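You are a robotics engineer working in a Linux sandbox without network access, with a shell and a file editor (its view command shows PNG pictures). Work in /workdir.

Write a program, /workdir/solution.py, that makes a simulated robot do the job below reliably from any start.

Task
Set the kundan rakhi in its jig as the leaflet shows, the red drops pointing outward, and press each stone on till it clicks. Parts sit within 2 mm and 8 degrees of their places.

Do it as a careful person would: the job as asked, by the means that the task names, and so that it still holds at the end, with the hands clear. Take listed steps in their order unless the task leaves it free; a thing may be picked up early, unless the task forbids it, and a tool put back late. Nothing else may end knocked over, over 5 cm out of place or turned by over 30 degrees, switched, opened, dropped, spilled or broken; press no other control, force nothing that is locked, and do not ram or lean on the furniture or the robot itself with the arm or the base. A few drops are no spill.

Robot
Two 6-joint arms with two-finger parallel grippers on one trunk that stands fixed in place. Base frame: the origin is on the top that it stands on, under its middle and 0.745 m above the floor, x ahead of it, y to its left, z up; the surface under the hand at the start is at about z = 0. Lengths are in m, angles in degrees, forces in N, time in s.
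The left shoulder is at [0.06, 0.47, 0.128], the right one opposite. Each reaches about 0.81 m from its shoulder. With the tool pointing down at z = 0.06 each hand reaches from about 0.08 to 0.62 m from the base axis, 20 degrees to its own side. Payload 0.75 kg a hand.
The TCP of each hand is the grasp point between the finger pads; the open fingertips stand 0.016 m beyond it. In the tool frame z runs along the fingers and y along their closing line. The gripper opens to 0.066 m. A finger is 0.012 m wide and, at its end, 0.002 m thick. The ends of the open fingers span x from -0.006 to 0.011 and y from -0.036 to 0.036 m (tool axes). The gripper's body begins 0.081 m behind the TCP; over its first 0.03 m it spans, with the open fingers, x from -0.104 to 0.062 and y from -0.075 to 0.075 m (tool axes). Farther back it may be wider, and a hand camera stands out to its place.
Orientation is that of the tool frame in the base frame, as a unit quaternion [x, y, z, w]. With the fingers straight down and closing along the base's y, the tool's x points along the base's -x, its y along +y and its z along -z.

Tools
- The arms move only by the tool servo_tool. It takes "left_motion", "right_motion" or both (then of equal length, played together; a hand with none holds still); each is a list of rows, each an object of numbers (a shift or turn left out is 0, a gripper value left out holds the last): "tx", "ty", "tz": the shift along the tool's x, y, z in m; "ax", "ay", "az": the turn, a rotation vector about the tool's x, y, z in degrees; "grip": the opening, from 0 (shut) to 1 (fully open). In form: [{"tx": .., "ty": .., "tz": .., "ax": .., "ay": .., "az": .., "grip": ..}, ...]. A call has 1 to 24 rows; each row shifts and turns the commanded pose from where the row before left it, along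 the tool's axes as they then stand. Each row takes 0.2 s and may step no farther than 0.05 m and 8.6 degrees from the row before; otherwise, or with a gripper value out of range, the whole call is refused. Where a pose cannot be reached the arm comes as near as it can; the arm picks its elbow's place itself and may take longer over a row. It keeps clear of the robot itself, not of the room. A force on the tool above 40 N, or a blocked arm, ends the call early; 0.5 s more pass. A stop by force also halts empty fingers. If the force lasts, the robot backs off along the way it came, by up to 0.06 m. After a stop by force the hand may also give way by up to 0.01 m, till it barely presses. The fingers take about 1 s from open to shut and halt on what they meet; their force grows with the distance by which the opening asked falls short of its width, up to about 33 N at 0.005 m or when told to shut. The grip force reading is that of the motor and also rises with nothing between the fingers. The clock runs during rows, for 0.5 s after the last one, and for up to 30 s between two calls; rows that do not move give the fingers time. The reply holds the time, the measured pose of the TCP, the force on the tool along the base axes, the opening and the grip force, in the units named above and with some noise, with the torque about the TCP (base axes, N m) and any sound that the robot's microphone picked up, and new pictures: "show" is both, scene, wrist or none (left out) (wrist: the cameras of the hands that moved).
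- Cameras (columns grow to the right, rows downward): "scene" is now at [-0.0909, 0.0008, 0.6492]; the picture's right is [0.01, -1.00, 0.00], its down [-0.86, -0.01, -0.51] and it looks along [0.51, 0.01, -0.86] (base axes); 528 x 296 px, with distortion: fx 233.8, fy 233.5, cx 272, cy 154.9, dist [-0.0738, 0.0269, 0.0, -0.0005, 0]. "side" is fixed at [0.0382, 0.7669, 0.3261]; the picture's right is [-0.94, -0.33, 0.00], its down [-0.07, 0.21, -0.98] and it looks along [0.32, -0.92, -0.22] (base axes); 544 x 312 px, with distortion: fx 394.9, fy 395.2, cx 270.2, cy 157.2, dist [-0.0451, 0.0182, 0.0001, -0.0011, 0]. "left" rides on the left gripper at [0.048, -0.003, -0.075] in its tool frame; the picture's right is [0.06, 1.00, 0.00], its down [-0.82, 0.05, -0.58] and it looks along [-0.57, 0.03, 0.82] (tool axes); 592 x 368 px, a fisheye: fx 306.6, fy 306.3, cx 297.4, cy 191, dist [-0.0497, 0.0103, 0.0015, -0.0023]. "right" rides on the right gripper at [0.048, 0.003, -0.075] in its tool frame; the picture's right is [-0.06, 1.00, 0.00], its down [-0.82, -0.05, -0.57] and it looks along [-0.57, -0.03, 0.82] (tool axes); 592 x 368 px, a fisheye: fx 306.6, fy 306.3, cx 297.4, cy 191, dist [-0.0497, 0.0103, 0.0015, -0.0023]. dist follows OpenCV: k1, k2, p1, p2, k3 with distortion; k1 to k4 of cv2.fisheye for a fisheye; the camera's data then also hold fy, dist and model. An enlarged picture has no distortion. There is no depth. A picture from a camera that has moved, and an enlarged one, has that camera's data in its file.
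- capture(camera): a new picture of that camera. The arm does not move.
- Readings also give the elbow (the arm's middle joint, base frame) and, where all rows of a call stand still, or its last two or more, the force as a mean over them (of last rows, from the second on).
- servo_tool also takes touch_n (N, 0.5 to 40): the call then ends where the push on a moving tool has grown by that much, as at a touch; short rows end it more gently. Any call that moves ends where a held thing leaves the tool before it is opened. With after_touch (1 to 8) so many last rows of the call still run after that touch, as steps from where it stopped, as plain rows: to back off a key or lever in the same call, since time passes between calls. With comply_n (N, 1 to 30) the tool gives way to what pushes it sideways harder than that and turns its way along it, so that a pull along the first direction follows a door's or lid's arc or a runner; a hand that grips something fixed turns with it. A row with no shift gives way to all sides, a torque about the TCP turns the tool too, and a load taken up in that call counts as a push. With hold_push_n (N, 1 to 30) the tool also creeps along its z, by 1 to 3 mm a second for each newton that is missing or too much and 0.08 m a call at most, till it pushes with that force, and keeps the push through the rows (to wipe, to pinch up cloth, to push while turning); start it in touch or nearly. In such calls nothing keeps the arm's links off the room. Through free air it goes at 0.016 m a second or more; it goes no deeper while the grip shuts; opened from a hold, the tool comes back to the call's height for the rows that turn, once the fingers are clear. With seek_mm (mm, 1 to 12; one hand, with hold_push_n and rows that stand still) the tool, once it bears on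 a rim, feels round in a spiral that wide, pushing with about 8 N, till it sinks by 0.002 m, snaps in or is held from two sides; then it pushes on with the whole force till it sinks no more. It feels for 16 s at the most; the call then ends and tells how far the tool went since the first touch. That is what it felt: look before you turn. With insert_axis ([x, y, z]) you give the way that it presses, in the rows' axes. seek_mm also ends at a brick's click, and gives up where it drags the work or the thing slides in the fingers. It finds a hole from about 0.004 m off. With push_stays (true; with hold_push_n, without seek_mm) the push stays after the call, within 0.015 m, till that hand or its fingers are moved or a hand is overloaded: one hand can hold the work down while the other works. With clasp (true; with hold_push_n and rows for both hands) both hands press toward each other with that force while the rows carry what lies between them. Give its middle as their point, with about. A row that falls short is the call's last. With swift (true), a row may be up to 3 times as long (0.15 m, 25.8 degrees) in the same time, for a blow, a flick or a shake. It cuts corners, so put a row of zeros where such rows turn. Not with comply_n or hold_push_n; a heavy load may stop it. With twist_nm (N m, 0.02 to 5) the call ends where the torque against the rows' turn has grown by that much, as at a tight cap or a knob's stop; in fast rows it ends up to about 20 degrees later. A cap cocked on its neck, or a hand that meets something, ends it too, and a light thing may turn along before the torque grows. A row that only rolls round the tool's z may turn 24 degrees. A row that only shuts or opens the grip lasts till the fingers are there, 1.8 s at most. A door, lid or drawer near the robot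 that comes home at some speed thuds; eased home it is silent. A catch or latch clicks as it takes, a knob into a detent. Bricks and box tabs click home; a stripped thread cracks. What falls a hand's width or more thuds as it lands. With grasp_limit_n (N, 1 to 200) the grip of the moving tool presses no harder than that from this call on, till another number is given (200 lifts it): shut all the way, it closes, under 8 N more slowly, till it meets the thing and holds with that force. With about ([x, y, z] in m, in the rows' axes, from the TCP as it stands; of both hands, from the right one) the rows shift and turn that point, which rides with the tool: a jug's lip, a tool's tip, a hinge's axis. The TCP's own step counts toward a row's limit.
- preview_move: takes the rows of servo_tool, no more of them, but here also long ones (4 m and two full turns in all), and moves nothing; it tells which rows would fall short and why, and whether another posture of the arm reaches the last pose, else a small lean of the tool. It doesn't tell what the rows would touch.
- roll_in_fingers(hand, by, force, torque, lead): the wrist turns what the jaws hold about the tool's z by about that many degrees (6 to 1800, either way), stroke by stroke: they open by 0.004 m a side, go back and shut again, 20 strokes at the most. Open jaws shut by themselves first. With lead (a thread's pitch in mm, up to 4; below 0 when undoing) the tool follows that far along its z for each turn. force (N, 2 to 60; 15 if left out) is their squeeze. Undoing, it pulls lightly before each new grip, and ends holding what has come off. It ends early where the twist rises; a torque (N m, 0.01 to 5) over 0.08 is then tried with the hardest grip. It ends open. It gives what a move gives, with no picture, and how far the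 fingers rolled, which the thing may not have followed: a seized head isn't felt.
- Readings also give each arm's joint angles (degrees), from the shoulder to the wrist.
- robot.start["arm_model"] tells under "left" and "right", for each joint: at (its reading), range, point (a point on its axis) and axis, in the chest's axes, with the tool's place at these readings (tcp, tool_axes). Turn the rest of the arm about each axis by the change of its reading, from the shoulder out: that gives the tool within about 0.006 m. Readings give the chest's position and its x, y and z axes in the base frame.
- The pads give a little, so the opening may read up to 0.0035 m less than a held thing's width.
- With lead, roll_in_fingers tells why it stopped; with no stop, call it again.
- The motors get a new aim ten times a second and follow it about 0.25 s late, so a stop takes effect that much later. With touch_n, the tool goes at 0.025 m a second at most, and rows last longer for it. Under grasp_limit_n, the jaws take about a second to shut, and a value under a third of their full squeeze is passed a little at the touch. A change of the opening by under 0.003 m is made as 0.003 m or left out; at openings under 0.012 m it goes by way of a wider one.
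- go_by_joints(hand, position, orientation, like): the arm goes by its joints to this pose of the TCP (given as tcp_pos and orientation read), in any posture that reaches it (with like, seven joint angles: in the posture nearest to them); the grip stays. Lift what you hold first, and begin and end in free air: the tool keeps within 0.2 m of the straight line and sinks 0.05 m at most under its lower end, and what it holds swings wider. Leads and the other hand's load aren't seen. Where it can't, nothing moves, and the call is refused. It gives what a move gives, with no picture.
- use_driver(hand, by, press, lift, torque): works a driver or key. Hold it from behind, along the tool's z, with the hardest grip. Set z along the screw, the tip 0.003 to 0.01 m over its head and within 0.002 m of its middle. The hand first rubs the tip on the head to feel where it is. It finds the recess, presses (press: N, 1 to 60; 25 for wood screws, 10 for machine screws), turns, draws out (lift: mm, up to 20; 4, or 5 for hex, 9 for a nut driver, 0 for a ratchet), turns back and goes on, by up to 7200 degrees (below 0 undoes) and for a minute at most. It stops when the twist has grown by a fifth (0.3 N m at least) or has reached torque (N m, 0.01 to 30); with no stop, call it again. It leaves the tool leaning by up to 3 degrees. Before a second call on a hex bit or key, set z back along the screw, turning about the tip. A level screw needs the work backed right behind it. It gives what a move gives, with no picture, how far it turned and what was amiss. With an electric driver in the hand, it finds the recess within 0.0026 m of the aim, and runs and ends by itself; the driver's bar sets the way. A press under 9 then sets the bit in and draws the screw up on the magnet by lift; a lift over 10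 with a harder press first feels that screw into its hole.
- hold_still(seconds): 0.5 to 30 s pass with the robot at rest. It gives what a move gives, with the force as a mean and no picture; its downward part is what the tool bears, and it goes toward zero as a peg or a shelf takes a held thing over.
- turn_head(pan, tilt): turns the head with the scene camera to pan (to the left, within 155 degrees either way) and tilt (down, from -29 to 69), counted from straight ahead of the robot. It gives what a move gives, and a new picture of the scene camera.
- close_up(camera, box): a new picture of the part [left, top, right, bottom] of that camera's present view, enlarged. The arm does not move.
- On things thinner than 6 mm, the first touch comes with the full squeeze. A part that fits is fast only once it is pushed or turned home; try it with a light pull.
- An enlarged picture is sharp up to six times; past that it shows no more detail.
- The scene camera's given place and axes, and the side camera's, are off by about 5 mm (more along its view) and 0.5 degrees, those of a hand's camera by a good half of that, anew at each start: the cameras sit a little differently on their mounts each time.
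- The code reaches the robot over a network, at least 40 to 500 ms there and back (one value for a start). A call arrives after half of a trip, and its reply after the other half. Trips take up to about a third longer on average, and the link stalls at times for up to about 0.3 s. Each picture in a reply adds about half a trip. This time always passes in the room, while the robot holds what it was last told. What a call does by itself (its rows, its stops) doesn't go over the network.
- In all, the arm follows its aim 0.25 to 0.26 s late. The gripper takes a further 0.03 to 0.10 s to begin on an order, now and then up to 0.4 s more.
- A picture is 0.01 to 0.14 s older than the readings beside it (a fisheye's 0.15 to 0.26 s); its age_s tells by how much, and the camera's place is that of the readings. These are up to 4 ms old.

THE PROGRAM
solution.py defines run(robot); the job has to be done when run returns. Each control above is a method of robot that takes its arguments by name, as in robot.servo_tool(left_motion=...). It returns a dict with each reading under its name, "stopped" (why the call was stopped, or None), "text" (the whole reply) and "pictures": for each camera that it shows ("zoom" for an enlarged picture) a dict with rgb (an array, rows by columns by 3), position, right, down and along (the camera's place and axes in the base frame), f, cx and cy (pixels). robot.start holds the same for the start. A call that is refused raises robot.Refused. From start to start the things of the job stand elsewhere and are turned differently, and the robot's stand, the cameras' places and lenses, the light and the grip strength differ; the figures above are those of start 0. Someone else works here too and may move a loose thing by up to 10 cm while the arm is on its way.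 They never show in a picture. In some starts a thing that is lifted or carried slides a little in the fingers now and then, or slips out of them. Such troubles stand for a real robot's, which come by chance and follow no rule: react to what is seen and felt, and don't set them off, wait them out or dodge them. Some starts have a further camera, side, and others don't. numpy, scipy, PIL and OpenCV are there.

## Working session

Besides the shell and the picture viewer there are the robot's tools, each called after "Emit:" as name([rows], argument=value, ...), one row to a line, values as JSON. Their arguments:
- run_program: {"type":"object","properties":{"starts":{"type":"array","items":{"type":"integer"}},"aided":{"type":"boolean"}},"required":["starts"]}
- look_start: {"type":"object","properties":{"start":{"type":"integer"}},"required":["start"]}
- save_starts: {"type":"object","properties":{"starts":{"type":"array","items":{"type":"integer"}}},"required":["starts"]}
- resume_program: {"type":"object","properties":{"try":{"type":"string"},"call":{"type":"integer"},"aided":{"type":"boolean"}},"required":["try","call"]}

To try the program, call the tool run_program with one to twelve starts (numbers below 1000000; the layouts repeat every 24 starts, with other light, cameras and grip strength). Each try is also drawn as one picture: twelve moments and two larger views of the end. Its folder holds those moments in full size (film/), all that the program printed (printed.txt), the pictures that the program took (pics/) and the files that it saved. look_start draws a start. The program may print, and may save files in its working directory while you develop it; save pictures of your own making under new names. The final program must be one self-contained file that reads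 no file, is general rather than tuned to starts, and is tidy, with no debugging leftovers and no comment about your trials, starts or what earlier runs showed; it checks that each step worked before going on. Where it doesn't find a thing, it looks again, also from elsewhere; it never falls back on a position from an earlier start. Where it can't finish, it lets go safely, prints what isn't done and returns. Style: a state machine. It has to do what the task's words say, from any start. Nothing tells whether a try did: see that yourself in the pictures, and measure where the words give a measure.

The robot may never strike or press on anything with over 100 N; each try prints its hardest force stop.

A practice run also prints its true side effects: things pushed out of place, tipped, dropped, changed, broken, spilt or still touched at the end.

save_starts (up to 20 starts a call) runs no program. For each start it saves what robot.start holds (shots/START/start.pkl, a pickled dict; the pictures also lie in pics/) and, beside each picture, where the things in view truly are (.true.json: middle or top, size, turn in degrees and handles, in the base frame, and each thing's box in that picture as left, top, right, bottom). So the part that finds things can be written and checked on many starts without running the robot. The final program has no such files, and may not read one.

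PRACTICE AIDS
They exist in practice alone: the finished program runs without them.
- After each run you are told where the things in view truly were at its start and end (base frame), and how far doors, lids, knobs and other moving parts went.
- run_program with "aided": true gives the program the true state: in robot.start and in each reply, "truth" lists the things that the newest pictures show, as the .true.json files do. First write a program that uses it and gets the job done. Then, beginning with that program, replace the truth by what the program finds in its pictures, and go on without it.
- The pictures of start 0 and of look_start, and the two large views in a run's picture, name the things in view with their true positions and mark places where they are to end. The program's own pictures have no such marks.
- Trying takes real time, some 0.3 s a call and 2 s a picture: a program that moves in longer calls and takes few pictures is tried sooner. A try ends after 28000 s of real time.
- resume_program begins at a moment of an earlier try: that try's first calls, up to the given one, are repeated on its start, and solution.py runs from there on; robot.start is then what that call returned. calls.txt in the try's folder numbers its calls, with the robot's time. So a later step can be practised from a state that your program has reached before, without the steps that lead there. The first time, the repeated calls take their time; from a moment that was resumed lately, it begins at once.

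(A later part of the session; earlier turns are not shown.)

```bash
cd /workdir && ls && ls runs && cat lib0.py kin.py vis.py
```

```text
an1.py
c1.py
c2.py
calib.py
e1.py
e2.py
e3.py
e4.py
kin.py
lib0.py
mont.py
pics
runs
shots
solution.py
start0
tab.py
vis.py
002_start1
004_start0
005_start0
006_start0
007_start0
008_start15
008_start5
008_start6
import numpy as np, cv2, pickle, json
from scipy.spatial.transform import Rotation as Rot
DOWN=np.diag([-1.,1.,-1.])
def Rz(d): return Rot.from_euler('z',d,degrees=True).as_matrix()
def Ry(d): return Rot.from_euler('y',d,degrees=True).as_matrix()
def Rx(d): return Rot.from_euler('x',d,degrees=True).as_matrix()
class Arm:
    def __init__(s,robot,side):
        s.robot=robot; s.side=side; s.r=robot.start
        s.p,s.R=s.meas()
    def meas(s):
        return np.array(s.r[s.side+'_tcp_pos']),Rot.from_quat(s.r[s.side+'_orientation']).as_matrix()
    def rows(s,p,R,step=0.04,turn=8,n=None):
        rv=Rot.from_matrix(s.R.T@R).as_rotvec(degrees=True)
        n=n or int(max(1,np.ceil(np.linalg.norm(p-s.p)/step),np.ceil(np.linalg.norm(rv)/turn)))
        out=[];Rc=s.R;d=(p-s.p)/n
        for i in range(n):
            t=Rc.T@d
            out.append(dict(tx=t[0],ty=t[1],tz=t[2],ax=rv[0]/n,ay=rv[1]/n,az=rv[2]/n))
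            Rc=Rc@Rot.from_rotvec(rv/n,degrees=True).as_matrix()
        return [{k:float(v) for k,v in r.items()} for r in out]
    def go(s,p,R=None,grip=None,step=0.04,still=0,n=None,**kw):
        p=np.array(p,float);R=s.R if R is None else R
        rows=s.rows(p,R,step,n=n)+[dict(tx=0.0) for _ in range(still)]
        if grip is not None: rows[0]['grip']=grip
        while rows:
            s.r=s.robot.servo_tool(**{s.side+'_motion':rows[:24]},**(kw if len(rows)<=24 else {}))
            rows=rows[24:]
        s.p,s.R=p,R
        mp,mR=s.meas()
        print(s.side,'t',s.r['t'],'cmd',p.round(4),'err mm',((mp-p)*1e3).round(1),'rot',Rot.from_matrix(mR@R.T).as_rotvec(degrees=True).round(2),'F',s.r[s.side+'_wrist_force'],'w',s.r[s.side+'_width'],s.r[s.side+'_gripper_force'],s.r['stopped'])
        return s.r
class Rec:
    def __init__(s,robot):
        s._r=robot; s.start=robot.start; s.Refused=robot.Refused; s.log=[('start',{},s.strip(robot.start),None)]; s.note=None
    def strip(s,r):
        d=dict(r); d['pictures']={c:{k:v for k,v in p.items()} for c,p in r.get('pictures',{}).items()}; return d
    def __getattr__(s,n):
        f=getattr(s._r,n)
        def g(**kw):
            r=f(**kw); s.log.append((n,kw,s.strip(r),s.note)); return r
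        return g
    def save(s): pickle.dump(s.log,open('log.pkl','wb'))
def fish(pic,d):
    d=np.asarray(d,float);r=np.hypot(d[0],d[1]);th=np.arctan2(r,d[2]);k=pic['dist']
    td=th*(1+k[0]*th**2+k[1]*th**4+k[2]*th**6+k[3]*th**8)
    return np.array([pic['cx']+pic['f']*td*d[0]/r,pic['cy']+pic['fy']*td*d[1]/r])
def zoom_at(robot,arm,P,half):
    pic=robot.start['pictures'][arm.side]
    p0,R0=np.array(robot.start[arm.side+'_tcp_pos']),Rot.from_quat(robot.start[arm.side+'_orientation']).as_matrix()
    Rc=R0.T@np.array([pic['right'],pic['down'],pic['along']]).T;pc=R0.T@(pic['position']-p0)
    p,R=arm.meas()
    u=fish(pic,Rc.T@(R.T@(np.array(P)-p)-pc))
    u=np.clip(u,[half,half],[592-half,368-half])
    return robot.close_up(camera=arm.side,box=[int(u[0]-half),int(u[1]-half),int(u[0]+half),int(u[1]+half)])
import numpy as np
from scipy.spatial.transform import Rotation as Rot
J=[0,1,3,4,5,6]
class Chain:
    def __init__(s,m,chest):
        s.at=np.radians(np.array(m['at']))[J]; s.pt=np.array(m['point'])[J]+chest; ax=np.array(m['axis'])[J]; s.ax=ax/np.linalg.norm(ax,axis=1)[:,None]
        s.p0=np.array(m['tcp'])+chest; s.R0=Rot.from_matrix(np.array(m['tool_axes']).T).as_matrix()
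    def fk(s,q,jac=False):
        R=np.eye(3);t=np.zeros(3);A=[];P=[]
        for i in range(6):
            A.append(R@s.ax[i]);P.append(R@s.pt[i]+t)
            Ri=Rot.from_rotvec(s.ax[i]*(q[i]-s.at[i])).as_matrix()
            t=t+R@(s.pt[i]-Ri@s.pt[i]);R=R@Ri
        p=R@s.p0+t;Rt=R@s.R0
        if not jac: return p,Rt
        A=np.array(A);P=np.array(P)
        return p,Rt,np.vstack([np.cross(A,p-P).T,A.T])
    def ik(s,p,R,q):
        q=q.copy()
        for _ in range(30):
            pp,RR,Jm=s.fk(q,True)
            e=np.r_[p-pp,Rot.from_matrix(R@RR.T).as_rotvec()]
            dq=np.linalg.solve(Jm.T@Jm+1e-8*np.eye(6),Jm.T@e); q+=dq*min(1,0.3/(abs(dq).max()+1e-12))
            if abs(e).max()<1e-8: break
        return q
import numpy as np, cv2
from scipy.spatial.transform import Rotation as Rot
# material -> (log G/B, log R/G, log brightness)
MAT=dict(mat=(0,0,0),finger=(0,0,0),table=(0,0,1.),wood=(.4,.3,0),gold=(.85,.3,0),felt=(-.7,1.5,0),step=(-.45,1.3,0),ruby=(-.2,1.3,0),clear=(0,0,0),green=(.7,-.9,0),none=(np.nan,)*3)
def pose(R=np.eye(3),t=(0,0,0)):
    T=np.eye(4);T[:3,:3]=R;T[:3,3]=t;return T
def inv(T): return pose(T[:3,:3].T,-T[:3,:3].T@T[:3,3])
def app(T,P): return P@T[:3,:3].T+T[:3,3]
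def rot(ax,d): return Rot.from_euler(ax,d,degrees=True).as_matrix()
def expm(v): return pose(Rot.from_rotvec(v[3:]).as_matrix(),v[:3])
def logm(T): return np.r_[T[:3,3],Rot.from_matrix(T[:3,:3]).as_rotvec()]
def ring(r,z,n=24,at=(0,0),ph=0.):
    a=ph+np.arange(n)*2*np.pi/n
    return np.c_[at[0]+r*np.cos(a),at[1]+r*np.sin(a),np.full(n,z)]
def box(x0,x1,y0,y1,z0,z1): return np.array([[x,y,z] for x in(x0,x1) for y in(y0,y1) for z in(z0,z1)],float)
def sq(h,z): return np.array([[h,h,z],[-h,h,z],[-h,-h,z],[h,-h,z]],float)
class Pic:
    def __init__(s,p,blur=1.0):
        s.rgb=p['rgb'];s.f=p['f'];s.c=np.array([p['cx'],p['cy']]);s.h,s.w=s.rgb.shape[:2]
        s.T=pose(Rot.from_matrix(np.array([p['right'],p['down'],p['along']]).T).as_matrix(),np.array(p['position'])*1e3)
        l=np.log(cv2.GaussianBlur(s.rgb.astype(np.float32),(0,0),blur)+10)
        s.ch=np.dstack([l[...,1]-l[...,2],l[...,0]-l[...,1],l.mean(2)])
    def proj(s,X): return X[...,:2]/np.maximum(X[...,2:],5)*s.f+s.c
def contours(pic,solids,spacing=3.0,back='mat'):
    """solids: list of (points in camera frame, material, use) back to front"""
    lab=np.zeros((pic.h,pic.w),np.int32);out=[];off=0
    for k,(X,m,use) in enumerate(solids):
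        u=pic.proj(X)
        if not(u[:,0].max()<0 or u[:,1].max()<0 or u[:,0].min()>pic.w or u[:,1].min()>pic.h):
            i=cv2.convexHull(u.astype(np.float32),returnPoints=False)[:,0]
            cv2.fillConvexPoly(lab,np.round(u[i]*16).astype(np.int32),k+1,cv2.LINE_8,4)
            if use:
                j=np.roll(i,-1);d=u[j]-u[i];L=np.hypot(*d.T);cum=np.r_[0,np.cumsum(L)]
                n=max(6,int(cum[-1]/spacing));at=(np.arange(n)+.5)*cum[-1]/n
                e=np.searchsorted(cum,at)-1;t=(at-cum[e])/L[e]
                out.append(np.c_[np.full(n,k+1),off+i[e],off+j[e],t,d[e,1]/L[e],-d[e,0]/L[e]])
        off+=len(X)
    if not out: return None
    o=np.vstack(out);k,i,j=o[:,:3].astype(int).T;t=o[:,3:4];n=o[:,4:]
    V=np.vstack([s[0] for s in solids]);u=pic.proj(V[i]*(1-t)+V[j]*t)
    ok=(u>5).all(1)&(u[:,0]<pic.w-6)&(u[:,1]<pic.h-6)
    k,i,j,t,n,u=[a[ok] for a in(k,i,j,t,n,u)]
    def L(d):
        q=np.round(u+n*d).astype(int);return lab[q[:,1],q[:,0]]
    col=np.array([MAT[back]]+[MAT[s[1]] for s in solids])
    a,b=L(-2),L(2);a2,b2=L(-3.5),L(3.5)
    d=col[b]-col[k]
    ch=np.where(abs(d[:,0])>=.3,0,np.where(abs(d[:,1])>=.6,1,2));dc=d[np.arange(len(d)),ch]
    ok=(a==k)&(b<k)&(abs(dc)>.2)&(col[a2]==col[k]).all(1)&(col[b2]==col[b]).all(1)
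    gold=np.array([False]+[s[1]=='gold' for s in solids])
    return dict(k=k[ok],i=i[ok],j=j[ok],t=t[ok],n=n[ok],u=u[ok],ch=ch[ok],dc=dc[ok],grow=(gold[k]*1.-gold[b])[ok],lab=lab)
def measure(pic,c,rng):
    s=np.arange(-rng-1,rng+2,dtype=np.float32);n=c['n'];tan=n[:,::-1]*[1,-1];N=len(n)
    prof=0
    for a in(-1,1):
        q=((c['u']+a*tan)[:,None]+n[:,None]*s[:,None]).astype(np.float32)
        prof=prof+cv2.remap(pic.ch,q[...,0],q[...,1],cv2.INTER_LINEAR,borderMode=cv2.BORDER_REPLICATE)[np.arange(N),:,c['ch']]/2
    g=(prof[:,2:]-prof[:,:-2])/2/c['dc'][:,None];x=s[1:-1]
    peak=(g[:,1:-1]>=g[:,:-2])&(g[:,1:-1]>g[:,2:])
    sc=np.where(peak,np.minimum(g[:,1:-1],.25)*np.exp(-.5*(x[1:-1]/rng)**2),0)
    m=sc.argmax(1)+1;r=np.arange(N)
    g0,g1,g2=g[r,m-1],g[r,m],g[r,m+1]
    d=x[m]+.5*(g0-g2)/np.minimum(g0-2*g1+g2,-1e-9)
    good=sc.max(1)>.05
    return np.where(good,d,0),np.where(good,np.minimum(g1/.15,1),0)
def draw(pic,c,d=None,w=None,z=2):
    im=cv2.resize(pic.rgb[...,::-1],None,fx=z,fy=z,interpolation=cv2.INTER_CUBIC)
    for k,u in enumerate(c['u']):
        col=(0,255,0) if w is None or (w[k]>0 and abs(d[k])<1.2) else (255,0,255)
        cv2.circle(im,tuple(np.round(((u+.5)*z-.5)*4).astype(int)),3,col,-1,cv2.LINE_AA,2)
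    return im
def match(pic,build,T,reach=25,yaws=(0,)):
    best=None
    for yaw in yaws:
        Ty=T@pose(rot('z',yaw));S=[(app(Ty,X),m,u) for X,m,u in build]
        k=min(1,T[2,3]/pic.f/.35)
        U=np.vstack([pic.proj(s[0]) for s in S if s[2]])*k;lo=np.floor(U.min(0)-6);hi=np.ceil(U.max(0)+6)
        tpl=np.zeros((int(hi[1]-lo[1]),int(hi[0]-lo[0]),2),np.float32)
        for X,m,u in S: cv2.fillConvexPoly(tpl,cv2.convexHull(np.round((pic.proj(X)*k-lo)*16).astype(np.int32)),MAT[m][:2],cv2.LINE_8,4)
        pad=40
        im=cv2.copyMakeBorder(cv2.resize(pic.ch[...,:2],None,fx=k,fy=k,interpolation=cv2.INTER_AREA),pad,pad,pad,pad,cv2.BORDER_REPLICATE)
        r=cv2.matchTemplate(im,cv2.GaussianBlur(tpl,(0,0),1),cv2.TM_CCOEFF_NORMED)
        yy,xx=np.indices(r.shape);r[np.hypot(xx-pad-lo[0],yy-pad-lo[1])>reach*pic.f/T[2,3]*k]=-1
        _,sc,_,at=cv2.minMaxLoc(r)
        if best is None or sc>best[0]:
            u=pic.proj(Ty[:3,3])+(np.array(at)-pad-lo)/k;ray=np.r_[(u-pic.c)/pic.f,1];n=T[:3,2]
            best=(sc,pose(Ty[:3,:3],ray*(n@T[:3,3])/(n@ray)))
    return best
```

```bash
cd /workdir && cat calib.py c1.py c2.py e4.py mont.py
```

```text
from vis import *
from scipy.optimize import least_squares
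def bundle(pics,Ts,build,par,free,rngs=(8,5,3,3,2),back='mat',prior=None,verbose=True,sig=None):
    """Ts: object pose in camera; build(par,view)-> [(pts,mat,use)]"""
    par=dict(par);par.setdefault('grow',0.);Ts=list(Ts);T0=list(Ts);nf=len(free);nv=len(pics)
    sig=np.array([10,10,10,.1,.1,.1]) if sig is None else np.array(sig)
    for rng in rngs:
        obs=[]
        for v,(p,T) in enumerate(zip(pics,Ts)):
            S=build(par,v);c=contours(p,[(app(T,X),m,u) for X,m,u in S],back=back);d,w=measure(p,c,rng)
            obs.append((c,c['u']+c['n']*d[:,None],w,d))
        def res(P,v,T,V=None):
            if V is None: V=np.vstack([s[0] for s in build(P,v)])
            c,m,w,_=obs[v];X=app(T,V[c['i']]*(1-c['t'])+V[c['j']]*c['t'])
            return ((pics[v].proj(X)-m)*c['n']).sum(1)+P['grow']*c['grow']
        for it in range(4):
            H=np.zeros((nf+6*nv,)*2);g=np.zeros(nf+6*nv);allr=[]
            for v in range(nv):
                V=np.vstack([s[0] for s in build(par,v)]);r=res(par,v,Ts[v],V)
                Jm=np.zeros((len(r),nf+6))
                for a,k in enumerate(free): Jm[:,a]=(res({**par,k:par[k]+1e-4},v,Ts[v])-r)/1e-4
                for a in range(6): Jm[:,nf+a]=(res(par,v,Ts[v]@expm(np.eye(6)[a]*1e-5),V)-r)/1e-5
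                w=obs[v][2]/(1+(r/max(.6,rng/2.5/(1+it*.3)))**2)**2
                ix=np.r_[:nf,nf+6*v:nf+6*v+6]
                H[np.ix_(ix,ix)]+=Jm.T@(Jm*w[:,None]);g[ix]+=Jm.T@(r*w);allr.append(r[obs[v][2]>0])
                ix=ix[nf:];H[ix,ix]+=1/sig**2;g[ix]+=logm(inv(T0[v])@Ts[v])/sig**2
            H[np.arange(nf),np.arange(nf)]+=1
            x=-np.linalg.solve(H,g)
            for a,k in enumerate(free): par[k]+=x[a]
            Ts=[T@expm(x[nf+6*v:][:6]) for v,T in enumerate(Ts)]
    if verbose: print({k:(round(float(par[k]),2),round(float(np.sqrt(np.linalg.inv(H)[a,a])),2)) for a,k in enumerate(free)},'med',np.median(abs(np.concatenate(allr))).round(3),[round(float(((o[2]>0)&(abs(o[3])<1.2)).mean()),2) for o in obs])
    return par,Ts,[draw(p,o[0],o[3],o[2]) for p,o in zip(pics,obs)]
from calib import *
import pickle
from mont import mont
np.set_printoptions(precision=2,suppress=True,linewidth=200)
log=pickle.load(open('runs/006_start0/log.pkl','rb'))
pics=[Pic(r['pictures']['zoom']) for n,kw,r,note in log if n=='close_up']
par=dict(R=43,ra=37.5,rd=28.5,sr=2,sh=3,sc=.8,hs=17.3,ph=2.5,pz=13,cz=16,th=3,h2=12.8,h3=8.3,sch=.8)
def stud(P,at,z0,z1): return np.vstack([ring(P['sr'],z0,16,at),ring(P['sr'],z1-P['sc'],16,at),ring(P['sr']-P['sc'],z1,16,at)])
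def studs(P): return [(P['rd' if k%2 else 'ra']*np.cos(k*np.pi/4),P['rd' if k%2 else 'ra']*np.sin(k*np.pi/4)) for k in range(8)]
D=rot('z',45)
def build(P,v):
    S=[(ring(50,-3,48),'wood',False),(np.vstack([ring(P['R'],0,96),ring(P['R'],-P['th'],96)]),'felt',True)]
    for k in range(4): S.append((box(43,47.5,-10,10,-3,1)@rot('z',45+90*k).T,'none',False))
    for k in (1,-1): S.append((box(-3,3,42*k,50*k,-3,1),'none',False))
    S.append((np.vstack([sq(P['hs'],0),sq(P['hs'],3-P['sch']),sq(P['hs']-P['sch'],3)])@D.T,'step',False))
    for a in studs(P): S.append((stud(P,a,0,P['sh']),'gold',True))
    S.append((np.vstack([sq(P['ph'],9),sq(P['ph'],P['pz']-.6),sq(P['ph']-.6,P['pz'])])@D.T,'gold',True))
    S.append((stud(P,(0,0),P['pz'],P['cz']),'gold',True))
    return S
MAT['step']=(-.39,1.3,0)
B=pose(t=[298,65,27])
def init(p):
    T=inv(p.T)@B
    u=p.ch[...,0];felt=(u<-.25).astype(np.uint8)
    n,l,st,cen=cv2.connectedComponentsWithStats(1-felt)
    area=(p.f/120*2)**2*np.pi
    blobs=np.array([cen[i] for i in range(1,n) if .3*area<st[i,4]<5*area])
    X=np.array([[*a,1.5] for a in studs(par)]+[[0,0,12.5]])
    q=p.proj(app(T,X));best=None
    for b in blobs:
        for a in q:
            if np.linalg.norm(b-a)>p.f*.17: continue
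            d=np.linalg.norm((q+b-a)[:,None]-blobs,axis=2);s=np.exp(-(d.min(1)/(p.f*.03))**2).sum()
            if best is None or s>best[0]: best=(s,d)
    d=best[1];ok=d.min(1)<p.f*.05
    r=least_squares(lambda x:np.r_[(p.proj(app(T@expm(x),X[ok]))-blobs[d.argmin(1)[ok]]).ravel(),x*[.1,.1,.1,20,20,20]],np.zeros(6))
    return T@expm(r.x)
if __name__=='__main__':
    Ts=[init(p) for p in pics]
    sel=[0,1,2,3,5,6,7,8,9]
    par,T2,ims=bundle([pics[i] for i in sel],[Ts[i] for i in sel],build,par,['ra','rd','sr','sh','ph','pz','cz','th'],rngs=(10,8,5,3,3,2))
    mont([ims[i] for i in (0,3,7,8)],'/tmp/a.png',2,0.7)
    out=[]
    for p,T in zip(pics,Ts):
        _,(T,),_=bundle([p],[T],build,par,[],verbose=False,rngs=(10,8,5,3,3,2))
        C=B@inv(T)
        print('cam read',p.T[:3,3],'true-read',C[:3,3]-p.T[:3,3],'rot',Rot.from_matrix(C[:3,:3]@p.T[:3,:3].T).as_rotvec(degrees=True),' backing seen at',(p.T@T)[:3,3]-B[:3,3])
        out.append((p.T,C))
    pickle.dump(out,open('/tmp/c1.pkl','wb'))
from calib import *
import pickle,sys
from mont import mont
np.set_printoptions(precision=2,suppress=True,linewidth=200)
log=pickle.load(open('runs/007_start0/log.pkl','rb'))
def frame(H,h,z):
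    bar=np.array([[x,y,zz] for x,y in((H,H),(H,-H),(h,h),(h,-h)) for zz in(0,z)])
    return [(bar@rot('z',90*k).T,'gold',True) for k in (0,1,3,2)]
def around(g,n): return [(rot('z',90*k)@[g,-g+2*g*i/(n-1),0])[:2] for k in range(4) for i in range(n-1)]
def border(P,n,m):
    S=[(box(-P['ph'],P['ph'],-P['ph'],P['ph'],-P['pz'],0),'wood',True)]+frame(P['H'],P['h'],P['z'])
    if m=='gold':
        for g,nn in ((P['g'],n),(P['g']-2*P['gr'],n-2)):
            for a in around(g,nn): S.append((np.vstack([ring(P['gr']*np.cos(e),P['gz']+P['gr']*np.sin(e),10,a) for e in (-.6,0,.6,1.2)]),'gold',True))
    else:
        for a in around(P['g'],n): S.append((np.vstack([ring(P['gr'],P['z'],8,a),ring(P['gr'],P['z']+P['gg'],8,a),ring(P['gr']*.55,P['gz'],8,a)]),m,True))
    return S
def drop(r,L,z):
    a=np.arccos(r/L);t=np.linspace(a,2*np.pi-a,24)
    return np.vstack([np.c_[r*np.cos(t),r*np.sin(t),np.full(24,z)],[[L,0,z]]])
def stone(P,m):
    S=[(np.vstack([ring(P['ph'],0),ring(P['ph'],-P['pz'])]),'wood',True)]
    if m=='ruby':
        S+=[(np.vstack([drop(P['r'],P['L'],0),drop(P['r'],P['L'],P['z'])]),'gold',True),
            (np.vstack([drop(P['gr'],P['gL'],P['g0']),drop(P['gr']*.5,P['gL']*.5,P['gz'])]),m,True)]
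    else:
        S+=[(np.vstack([ring(P['r'],0,32),ring(P['r'],P['z'],32)]),'gold',True),
            (np.vstack([ring(P['gr'],P['g0'],8),ring(P['gr'],P['g0']+.3,8),ring(P['gr']*.52,P['gz'],8)]),m,True)]
    return S
M={'crystal':([385,195,20],lambda P,v:border(P,11,'clear'),dict(H=22,h=17.8,z=3.2,g=19.9,gr=1.85,gg=.3,gz=4.8,ph=21,pz=11),['h','z','g','gr','gz','ph','pz']),
 'ruby':([385,270,20],lambda P,v:border(P,7,'ruby'),dict(H=13,h=8.8,z=3.2,g=10.9,gr=1.85,gg=.3,gz=4.8,ph=12,pz=11),['h','z','g','gr','gz','ph','pz']),
 'chain':([303,270,20],lambda P,v:border(P,17,'gold'),dict(H=17.5,h=13.3,z=3.2,g=16.4,gr=1.05,gz=3.9,ph=16.5,pz=11),['h','z','g','gz','ph','pz']),
 'tile':([315,197,20],lambda P,v:border(P,8,'ruby'),dict(H=8.5,h=2.8,z=3.5,g=6.9,gr=.75,gg=.2,gz=4.2,ph=7.5,pz=11),['h','z','g','gr','gz','ph','pz']),
 'white':([361,-125,20],lambda P,v:stone(P,'clear'),dict(r=5,z=6,gr=4.1,g0=6.2,gz=8,ph=3.8,pz=11),['z','gr','g0','ph','pz']),
 'green':([317,-125,20],lambda P,v:stone(P,'green'),dict(r=5,z=6,gr=4.1,g0=6.2,gz=8,ph=3.8,pz=11),['z','gr','g0','ph','pz']),
 'drop':([361,-85,20],lambda P,v:stone(P,'ruby'),dict(r=5,L=10.5,z=6,gr=4.1,gL=8.8,g0=6.3,gz=8,ph=3.8,pz=11),['L','z','gr','gL','g0','ph','pz'])}
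if __name__=='__main__':
  allim=[]
  for name in sys.argv[1:]:
    at,build,par,free=M[name]
    pics=[Pic(r['pictures']['zoom']) for n,kw,r,note in log if n=='close_up' and note[0]==name]
    Ts=[]
    for p in pics:
        E=pose(rot('y',4.6)) if name in('crystal','ruby','chain','tile') else np.eye(4)
        sc,T=match(p,build(par,0),inv(p.T)@pose(t=at)@E,40);
        T=min([match(p,build(par,0),pose(T[:3,:3],T[:3,3]*k),10,yaws=(-4,0,4)) for k in(.9,.95,1,1.05,1.1)],key=lambda a:-a[0])[1]
        Ts.append(T)
    _,Ts,ims=bundle(pics,Ts,build,par,[],rngs=(16,12,8,5))
    par,Ts,ims=bundle(pics,Ts,build,par,free,rngs=(12,8,5,3,3,2))
    for p,T in zip(pics,Ts): print('   ',(p.T@T)[:3,3]-at,Rot.from_matrix((p.T@T)[:3,:3]).as_rotvec(degrees=True),T[:3,3])
    allim+=[ims[0],ims[2]]
  mont(allim,'/tmp/a.png',3,.48)
def run(robot):
    robot=Rec(robot)
    try: run2(robot)
    finally: robot.save()
def run2(robot):
    L=Arm(robot,'left');R=Arm(robot,'right')
    B=np.array([t['centre'] for t in robot.start['truth'] if t['name']=='rakhi backing'][0]);B[2]=0.027
    rng=np.random.default_rng(1)
    L.go([0.28,0.33,0.25],DOWN);R.go([0.28,-0.36,0.25],DOWN)
    for A,sg in((L,1),(R,-1)):
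        C=Chain(robot.start['arm_model'][A.side],np.array(robot.start['chest position']))
        def q():return np.radians(np.array(A.r[A.side+'_joint angles']))[J]
        A.go([0.13,0.1*sg,0.1],DOWN)
        for g in (0.9,0.25,1.0):
            A.go(A.p,DOWN,grip=g,still=6);robot.note=('fingers',A.side,g)
            if g<1: robot.close_up(camera=A.side,box=[190,70,410,290])
        A.go(B+[0,0,0.1],DOWN)
        for yaw in (0,30,60,90,105,60,20,0,-20,-50,-80,-110,-140,-170,-200,-150,-100,-50,0,0):
            Rr=Rz(yaw*sg)@DOWN@Ry(rng.uniform(-25,20)*(rng.random()<.6))@Rx(rng.uniform(-20,20)*(rng.random()<.6))
            h=rng.uniform(0.06,0.11)
            p=B-Rr[:,2]*h-Rr[:,0]*rng.uniform(-0.01,0.015)+Rr[:,1]*rng.uniform(-.02,.02)
            qq=C.ik(p,Rr,q());pp,_=C.fk(qq)
            if np.linalg.norm(pp-p)>1e-3 or qq[2]<np.radians(25) or abs(qq[5])>np.radians(168): continue
            robot.note=None
            A.go(p,Rr,still=1);robot.note=('backing',A.side,B)
            zoom_at(robot,A,B,105)
        A.go(B+[0,0.03*sg,0.07],DOWN)
        q0=C.ik(A.p,A.R,q())
        def jgo(qq,**kw):
            p,Rr=C.fk(qq);robot.note=('sweep',A.side,qq.copy());A.go(p,Rr,**kw)
        d=np.radians([1,1,-1,1,1,1])
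        jgo(q0-2*d)
        for s in np.r_[np.arange(0,1,.04),np.arange(1,-2.5,-.1)]: jgo(q0+s*d)
        robot.note=None
        A.go([0.28,0.35*sg,0.25],DOWN)
import sys,cv2,numpy as np
def mont(files,out,cols=2,scale=1.0,rot=False):
    ims=[cv2.imread(f) if isinstance(f,str) else f for f in files]
    if rot: ims=[i[::-1,::-1] for i in ims]
    ims=[cv2.resize(i,None,fx=scale,fy=scale,interpolation=cv2.INTER_CUBIC) for i in ims]
    h=max(i.shape[0] for i in ims);w=max(i.shape[1] for i in ims)
    rows=-(-len(ims)//cols)
    M=np.zeros((rows*h,cols*w,3),np.uint8)
    for k,i in enumerate(ims):
        M[k//cols*h:k//cols*h+i.shape[0],k%cols*w:k%cols*w+i.shape[1]]=i
        if isinstance(files[k],str): cv2.putText(M,files[k].split('/')[-1],(k%cols*w+3,k//cols*h+12),0,0.4,(0,255,255),1)
    cv2.imwrite(out,M)
if __name__=='__main__':
    mont(sys.argv[4:],sys.argv[1],int(sys.argv[2]),float(sys.argv[3]))
```

View /workdir/start0/pics/000_scene.png

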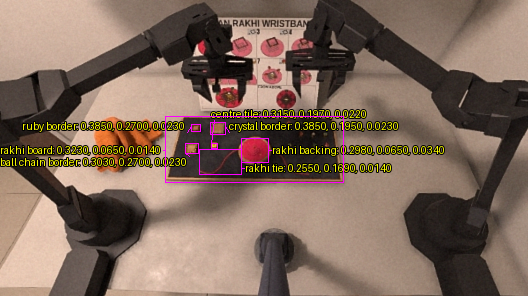

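```bash
cd /workdir && ls runs/007_start0 runs/007_start0/pics | head -80; ls pics; ls runs/004_start0/pics runs/005_start0/pics; cat shots/0/*scene.true.json | head -120; ls shots/0
```

```text
runs/007_start0:
calls.txt
film
film.png
log.pkl
pics
printed.txt
solution.py

runs/007_start0/pics:
000_left.json
000_left.png
000_right.json
000_right.png
000_scene.json
000_scene.png
000_side.json
000_side.png
003_zoom.json
003_zoom.png
006_zoom.json
006_zoom.png
008_zoom.json
008_zoom.png
011_zoom.json
011_zoom.png
013_zoom.json
013_zoom.png
016_zoom.json
016_zoom.png
018_zoom.json
018_zoom.png
021_zoom.json
021_zoom.png
023_zoom.json
023_zoom.png
026_zoom.json
026_zoom.png
028_zoom.json
028_zoom.png
031_zoom.json
031_zoom.png
033_zoom.json
033_zoom.png
036_zoom.json
036_zoom.png
038_zoom.json
038_zoom.png
041_zoom.json
041_zoom.png
046_zoom.json
046_zoom.png
048_zoom.json
048_zoom.png
051_zoom.json
051_zoom.png
053_zoom.json
053_zoom.png
054_zoom.json
054_zoom.png
059_zoom.json
059_zoom.png
062_zoom.json
062_zoom.png
064_zoom.json
064_zoom.png
067_zoom.json
067_zoom.png
069_zoom.json
069_zoom.png
072_zoom.json
072_zoom.png
074_zoom.json
074_zoom.png
077_zoom.json
077_zoom.png
079_zoom.json
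079_zoom.png
082_zoom.json
082_zoom.png
runs/004_start0/pics:
000_left.json
000_left.png
000_right.json
000_right.png
000_scene.json
000_scene.png
000_side.json
000_side.png
001_zoom.json
001_zoom.png
004_scene.json
004_scene.png
005_zoom.json
005_zoom.png
006_scene.json
006_scene.png
007_left.json
007_left.png
008_zoom.json
008_zoom.png
009_left.json
009_left.png
010_zoom.json
010_zoom.png
012_left.json
012_left.png
013_zoom.json
013_zoom.png
014_left.json
014_left.png
015_zoom.json
015_zoom.png
016_left.json
016_left.png
018_zoom.json
018_zoom.png
019_left.json
019_left.png
020_zoom.json
020_zoom.png
021_left.json
021_left.png
022_zoom.json
022_zoom.png
025_right.json
025_right.png
026_zoom.json
026_zoom.png
027_right.json
027_right.png

runs/005_start0/pics:
000_left.json
000_left.png
000_right.json
000_right.png
000_scene.json
000_scene.png
000_side.json
000_side.png
004_zoom.json
004_zoom.png
007_zoom.json
007_zoom.png
010_zoom.json
010_zoom.png
012_zoom.json
012_zoom.png
015_zoom.json
015_zoom.png
017_zoom.json
017_zoom.png
020_zoom.json
020_zoom.png
022_zoom.json
022_zoom.png
026_zoom.json
026_zoom.png
027_zoom.json
027_zoom.png
pics
start.pklcat: 'shots/0/*scene.true.json': No such file or directory
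```

```bash
cd /workdir && cat > an2.py <<'EOF'
import pickle,numpy as np
from kin import *
import matplotlib
EOF
python3 -c "import matplotlib; print(matplotlib.__version__)"; python3 -c "
import pickle
log=pickle.load(open('runs/008_start5/log.pkl','rb'))
print(len(log))
r=log[0][2]
print(r.keys())
print(r['arm_model'])
for t in r['truth']: print(t)
print(log[5][2]['text'])
"
```

```text
209
dict_keys(['stopped', 'text', 't', 'left_tcp_pos', 'left_orientation', 'left_wrist_force', 'left_moment', 'left_width', 'left_gripper_force', 'left_joint angles', 'left_elbow', 'right_tcp_pos', 'right_orientation', 'right_wrist_force', 'right_moment', 'right_width', 'right_gripper_force', 'right_joint angles', 'right_elbow', 'chest position', 'chest axes', 'head pan, tilt', 'truth', 'pictures', 'arm_model'])
{'left': {'at': [53.78, 26.24, 0.0, 52.29, 0.05, 102.46, 53.49], 'range': [[-175.0, 175.0], [-104.0, 70.0], [0.0, 0.0], [2.0, 178.0], [-175.0, 175.0], [-105.0, 126.0], [-175.0, 175.0]], 'point': [[0.06, 0.47, -0.048], [0.06, 0.47, 0.0], [0.06, 0.47, 0.0], [0.1699, 0.3199, 0.2428], [0.2857, 0.1618, 0.2826], [0.3436, 0.0827, 0.3025], [0.3425, 0.0841, 0.1978]], 'axis': [[0.0, 0.0, -1.0], [0.8068, 0.5909, 0.0], [0.0, 0.0, 0.0], [0.8068, 0.5909, 0.0], [-0.5791, 0.7906, -0.199], [0.8069, 0.5907, -0.0009], [0.0108, -0.0133, 0.9999]], 'slides': [False, False, False, False, False, False, False], 'tcp': [0.3416, 0.0854, 0.1028], 'tool_axes': [[-0.9999, 0.0045, 0.0101], [0.0046, 0.9999, 0.0132], [-0.01, 0.0133, -0.9999]]}, 'right': {'at': [49.0, -4.99, 0.0, 78.87, 0.03, 107.04, 48.79], 'range': [[-175.0, 175.0], [-104.0, 70.0], [0.0, 0.0], [2.0, 178.0], [-175.0, 175.0], [-105.0, 126.0], [-175.0, 175.0]], 'point': [[0.06, -0.47, -0.048], [0.06, -0.47, 0.0], [0.06, -0.47, 0.0], [0.0818, -0.4449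, 0.3041], [0.2079, -0.2999, 0.3596], [0.2709, -0.2274, 0.3874], [0.2698, -0.2287, 0.2826]], 'axis': [[0.0, 0.0, 1.0], [-0.7547, 0.6561, 0.0], [0.0, 0.0, 0.0], [-0.7547, 0.6561, 0.0], [0.6303, 0.725, 0.2776], [-0.7548, 0.656, 0.0004], [-0.0109, -0.0118, -0.9999]], 'slides': [False, False, False, False, False, False, False], 'tcp': [0.2688, -0.2298, 0.1877], 'tool_axes': [[-0.9999, -0.0029, 0.0101], [-0.003, 0.9999, -0.0118], [-0.0101, -0.0118, -0.9999]]}}
{'name': 'crystal border', 'centre': [0.385, 0.095, 0.023], 'size': [0.044, 0.044, 0.005], 'yaw': -90.0, 'tilt': 0, 'foot_top_z': [0.02, 0.025]}
{'name': 'ball chain border', 'centre': [0.303, 0.17, 0.023], 'size': [0.035, 0.035, 0.005], 'yaw': -90.0, 'tilt': 0, 'foot_top_z': [0.02, 0.025]}
{'name': 'ruby border', 'centre': [0.385, 0.17, 0.023], 'size': [0.026, 0.026, 0.005], 'yaw': -90.0, 'tilt': 0, 'foot_top_z': [0.02, 0.025]}
{'name': 'centre tile', 'centre': [0.315, 0.097, 0.022], 'size': [0.017, 0.017, 0.004], 'yaw': -90.0, 'tilt': 0, 'foot_top_z': [0.02, 0.024]}
{'name': 'drop stone', 'centre': [0.408, -0.145, 0.024], 'size': [0.016, 0.01, 0.008], 'yaw': 0.0, 'tilt': 0, 'foot_top_z': [0.02, 0.028]}
{'name': 'drop stone', 'centre': [0.408, -0.225, 0.024], 'size': [0.016, 0.01, 0.008], 'yaw': 0.0, 'tilt': 0, 'foot_top_z': [0.02, 0.028]}
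{'name': 'drop stone', 'centre': [0.364, -0.185, 0.024], 'size': [0.016, 0.01, 0.008], 'yaw': 0.0, 'tilt': 0, 'foot_top_z': [0.02, 0.028]}
{'name': 'drop stone', 'centre': [0.32, -0.265, 0.024], 'size': [0.016, 0.01, 0.008], 'yaw': 0.0, 'tilt': 0, 'foot_top_z': [0.02, 0.028]}
{'name': 'round stone', 'centre': [0.405, -0.185, 0.024], 'size': [0.01, 0.01, 0.008], 'yaw': -90.0, 'tilt': 0, 'foot_top_z': [0.02, 0.028]}
{'name': 'round stone', 'centre': [0.361, -0.265, 0.024], 'size': [0.01, 0.01, 0.008], 'yaw': -90.0, 'tilt': 0, 'foot_top_z': [0.02, 0.028]}
{'name': 'round stone', 'centre': [0.317, -0.145, 0.024], 'size': [0.01, 0.01, 0.008], 'yaw': -90.0, 'tilt': 0, 'foot_top_z': [0.02, 0.028]}
{'name': 'round stone', 'centre': [0.317, -0.225, 0.024], 'size': [0.01, 0.01, 0.008], 'yaw': -90.0, 'tilt': 0, 'foot_top_z': [0.02, 0.028]}
{'name': 'round stone', 'centre': [0.361, -0.225, 0.024], 'size': [0.01, 0.01, 0.008], 'yaw': -90.0, 'tilt': 0, 'foot_top_z': [0.02, 0.028]}
{'name': 'rakhi tie', 'centre': [0.255, 0.069, 0.014], 'corners': [[0.219, 0.108, 0.011], [0.298, 0.008, 0.026], [0.298, 0.008, 0.026], [0.229, 0.134, 0.011]], 'top_z': 0.027}
{'name': 'rakhi backing', 'centre': [0.298, -0.035, 0.034], 'size': [0.086, 0.086, 0.019], 'yaw': -90.0, 'tilt': 0, 'foot_top_z': [0.024, 0.043]}
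{'name': 'rakhi board', 'centre': [0.323, -0.035, 0.014], 'size': [0.54, 0.25, 0.027], 'yaw': -90.0, 'tilt': 0, 'foot_top_z': [0.0, 0.027]}
2.39 times; it has an f, cx and cy of its ownTraceback (most recent call last):
  File "<string>", line 1, in <module>
    import matplotlib; print(matplotlib.__version__)
    ^^^^^^^^^^^^^^^^^
ModuleNotFoundError: No module named 'matplotlib'
```

```bash
cd /workdir && rm an2.py; python3 mont.py /tmp/a.png 3 0.8 runs/007_start0/pics/003_zoom.png runs/007_start0/pics/011_zoom.png runs/007_start0/pics/021_zoom.png runs/007_start0/pics/031_zoom.png runs/007_start0/pics/059_zoom.png runs/007_start0/pics/079_zoom.png; ls runs/008_start5/pics | head -20; python3 mont.py /tmp/b.png 3 0.8 $(ls runs/008_start5/pics/*zoom.png | head -6)
```

```text
000_left.json
000_left.png
000_right.json
000_right.png
000_scene.json
000_scene.png
000_side.json
000_side.png
006_zoom.json
006_zoom.png
008_zoom.json
008_zoom.png
014_zoom.json
014_zoom.png
016_zoom.json
016_zoom.png
018_zoom.json
018_zoom.png
021_zoom.json
021_zoom.png
```

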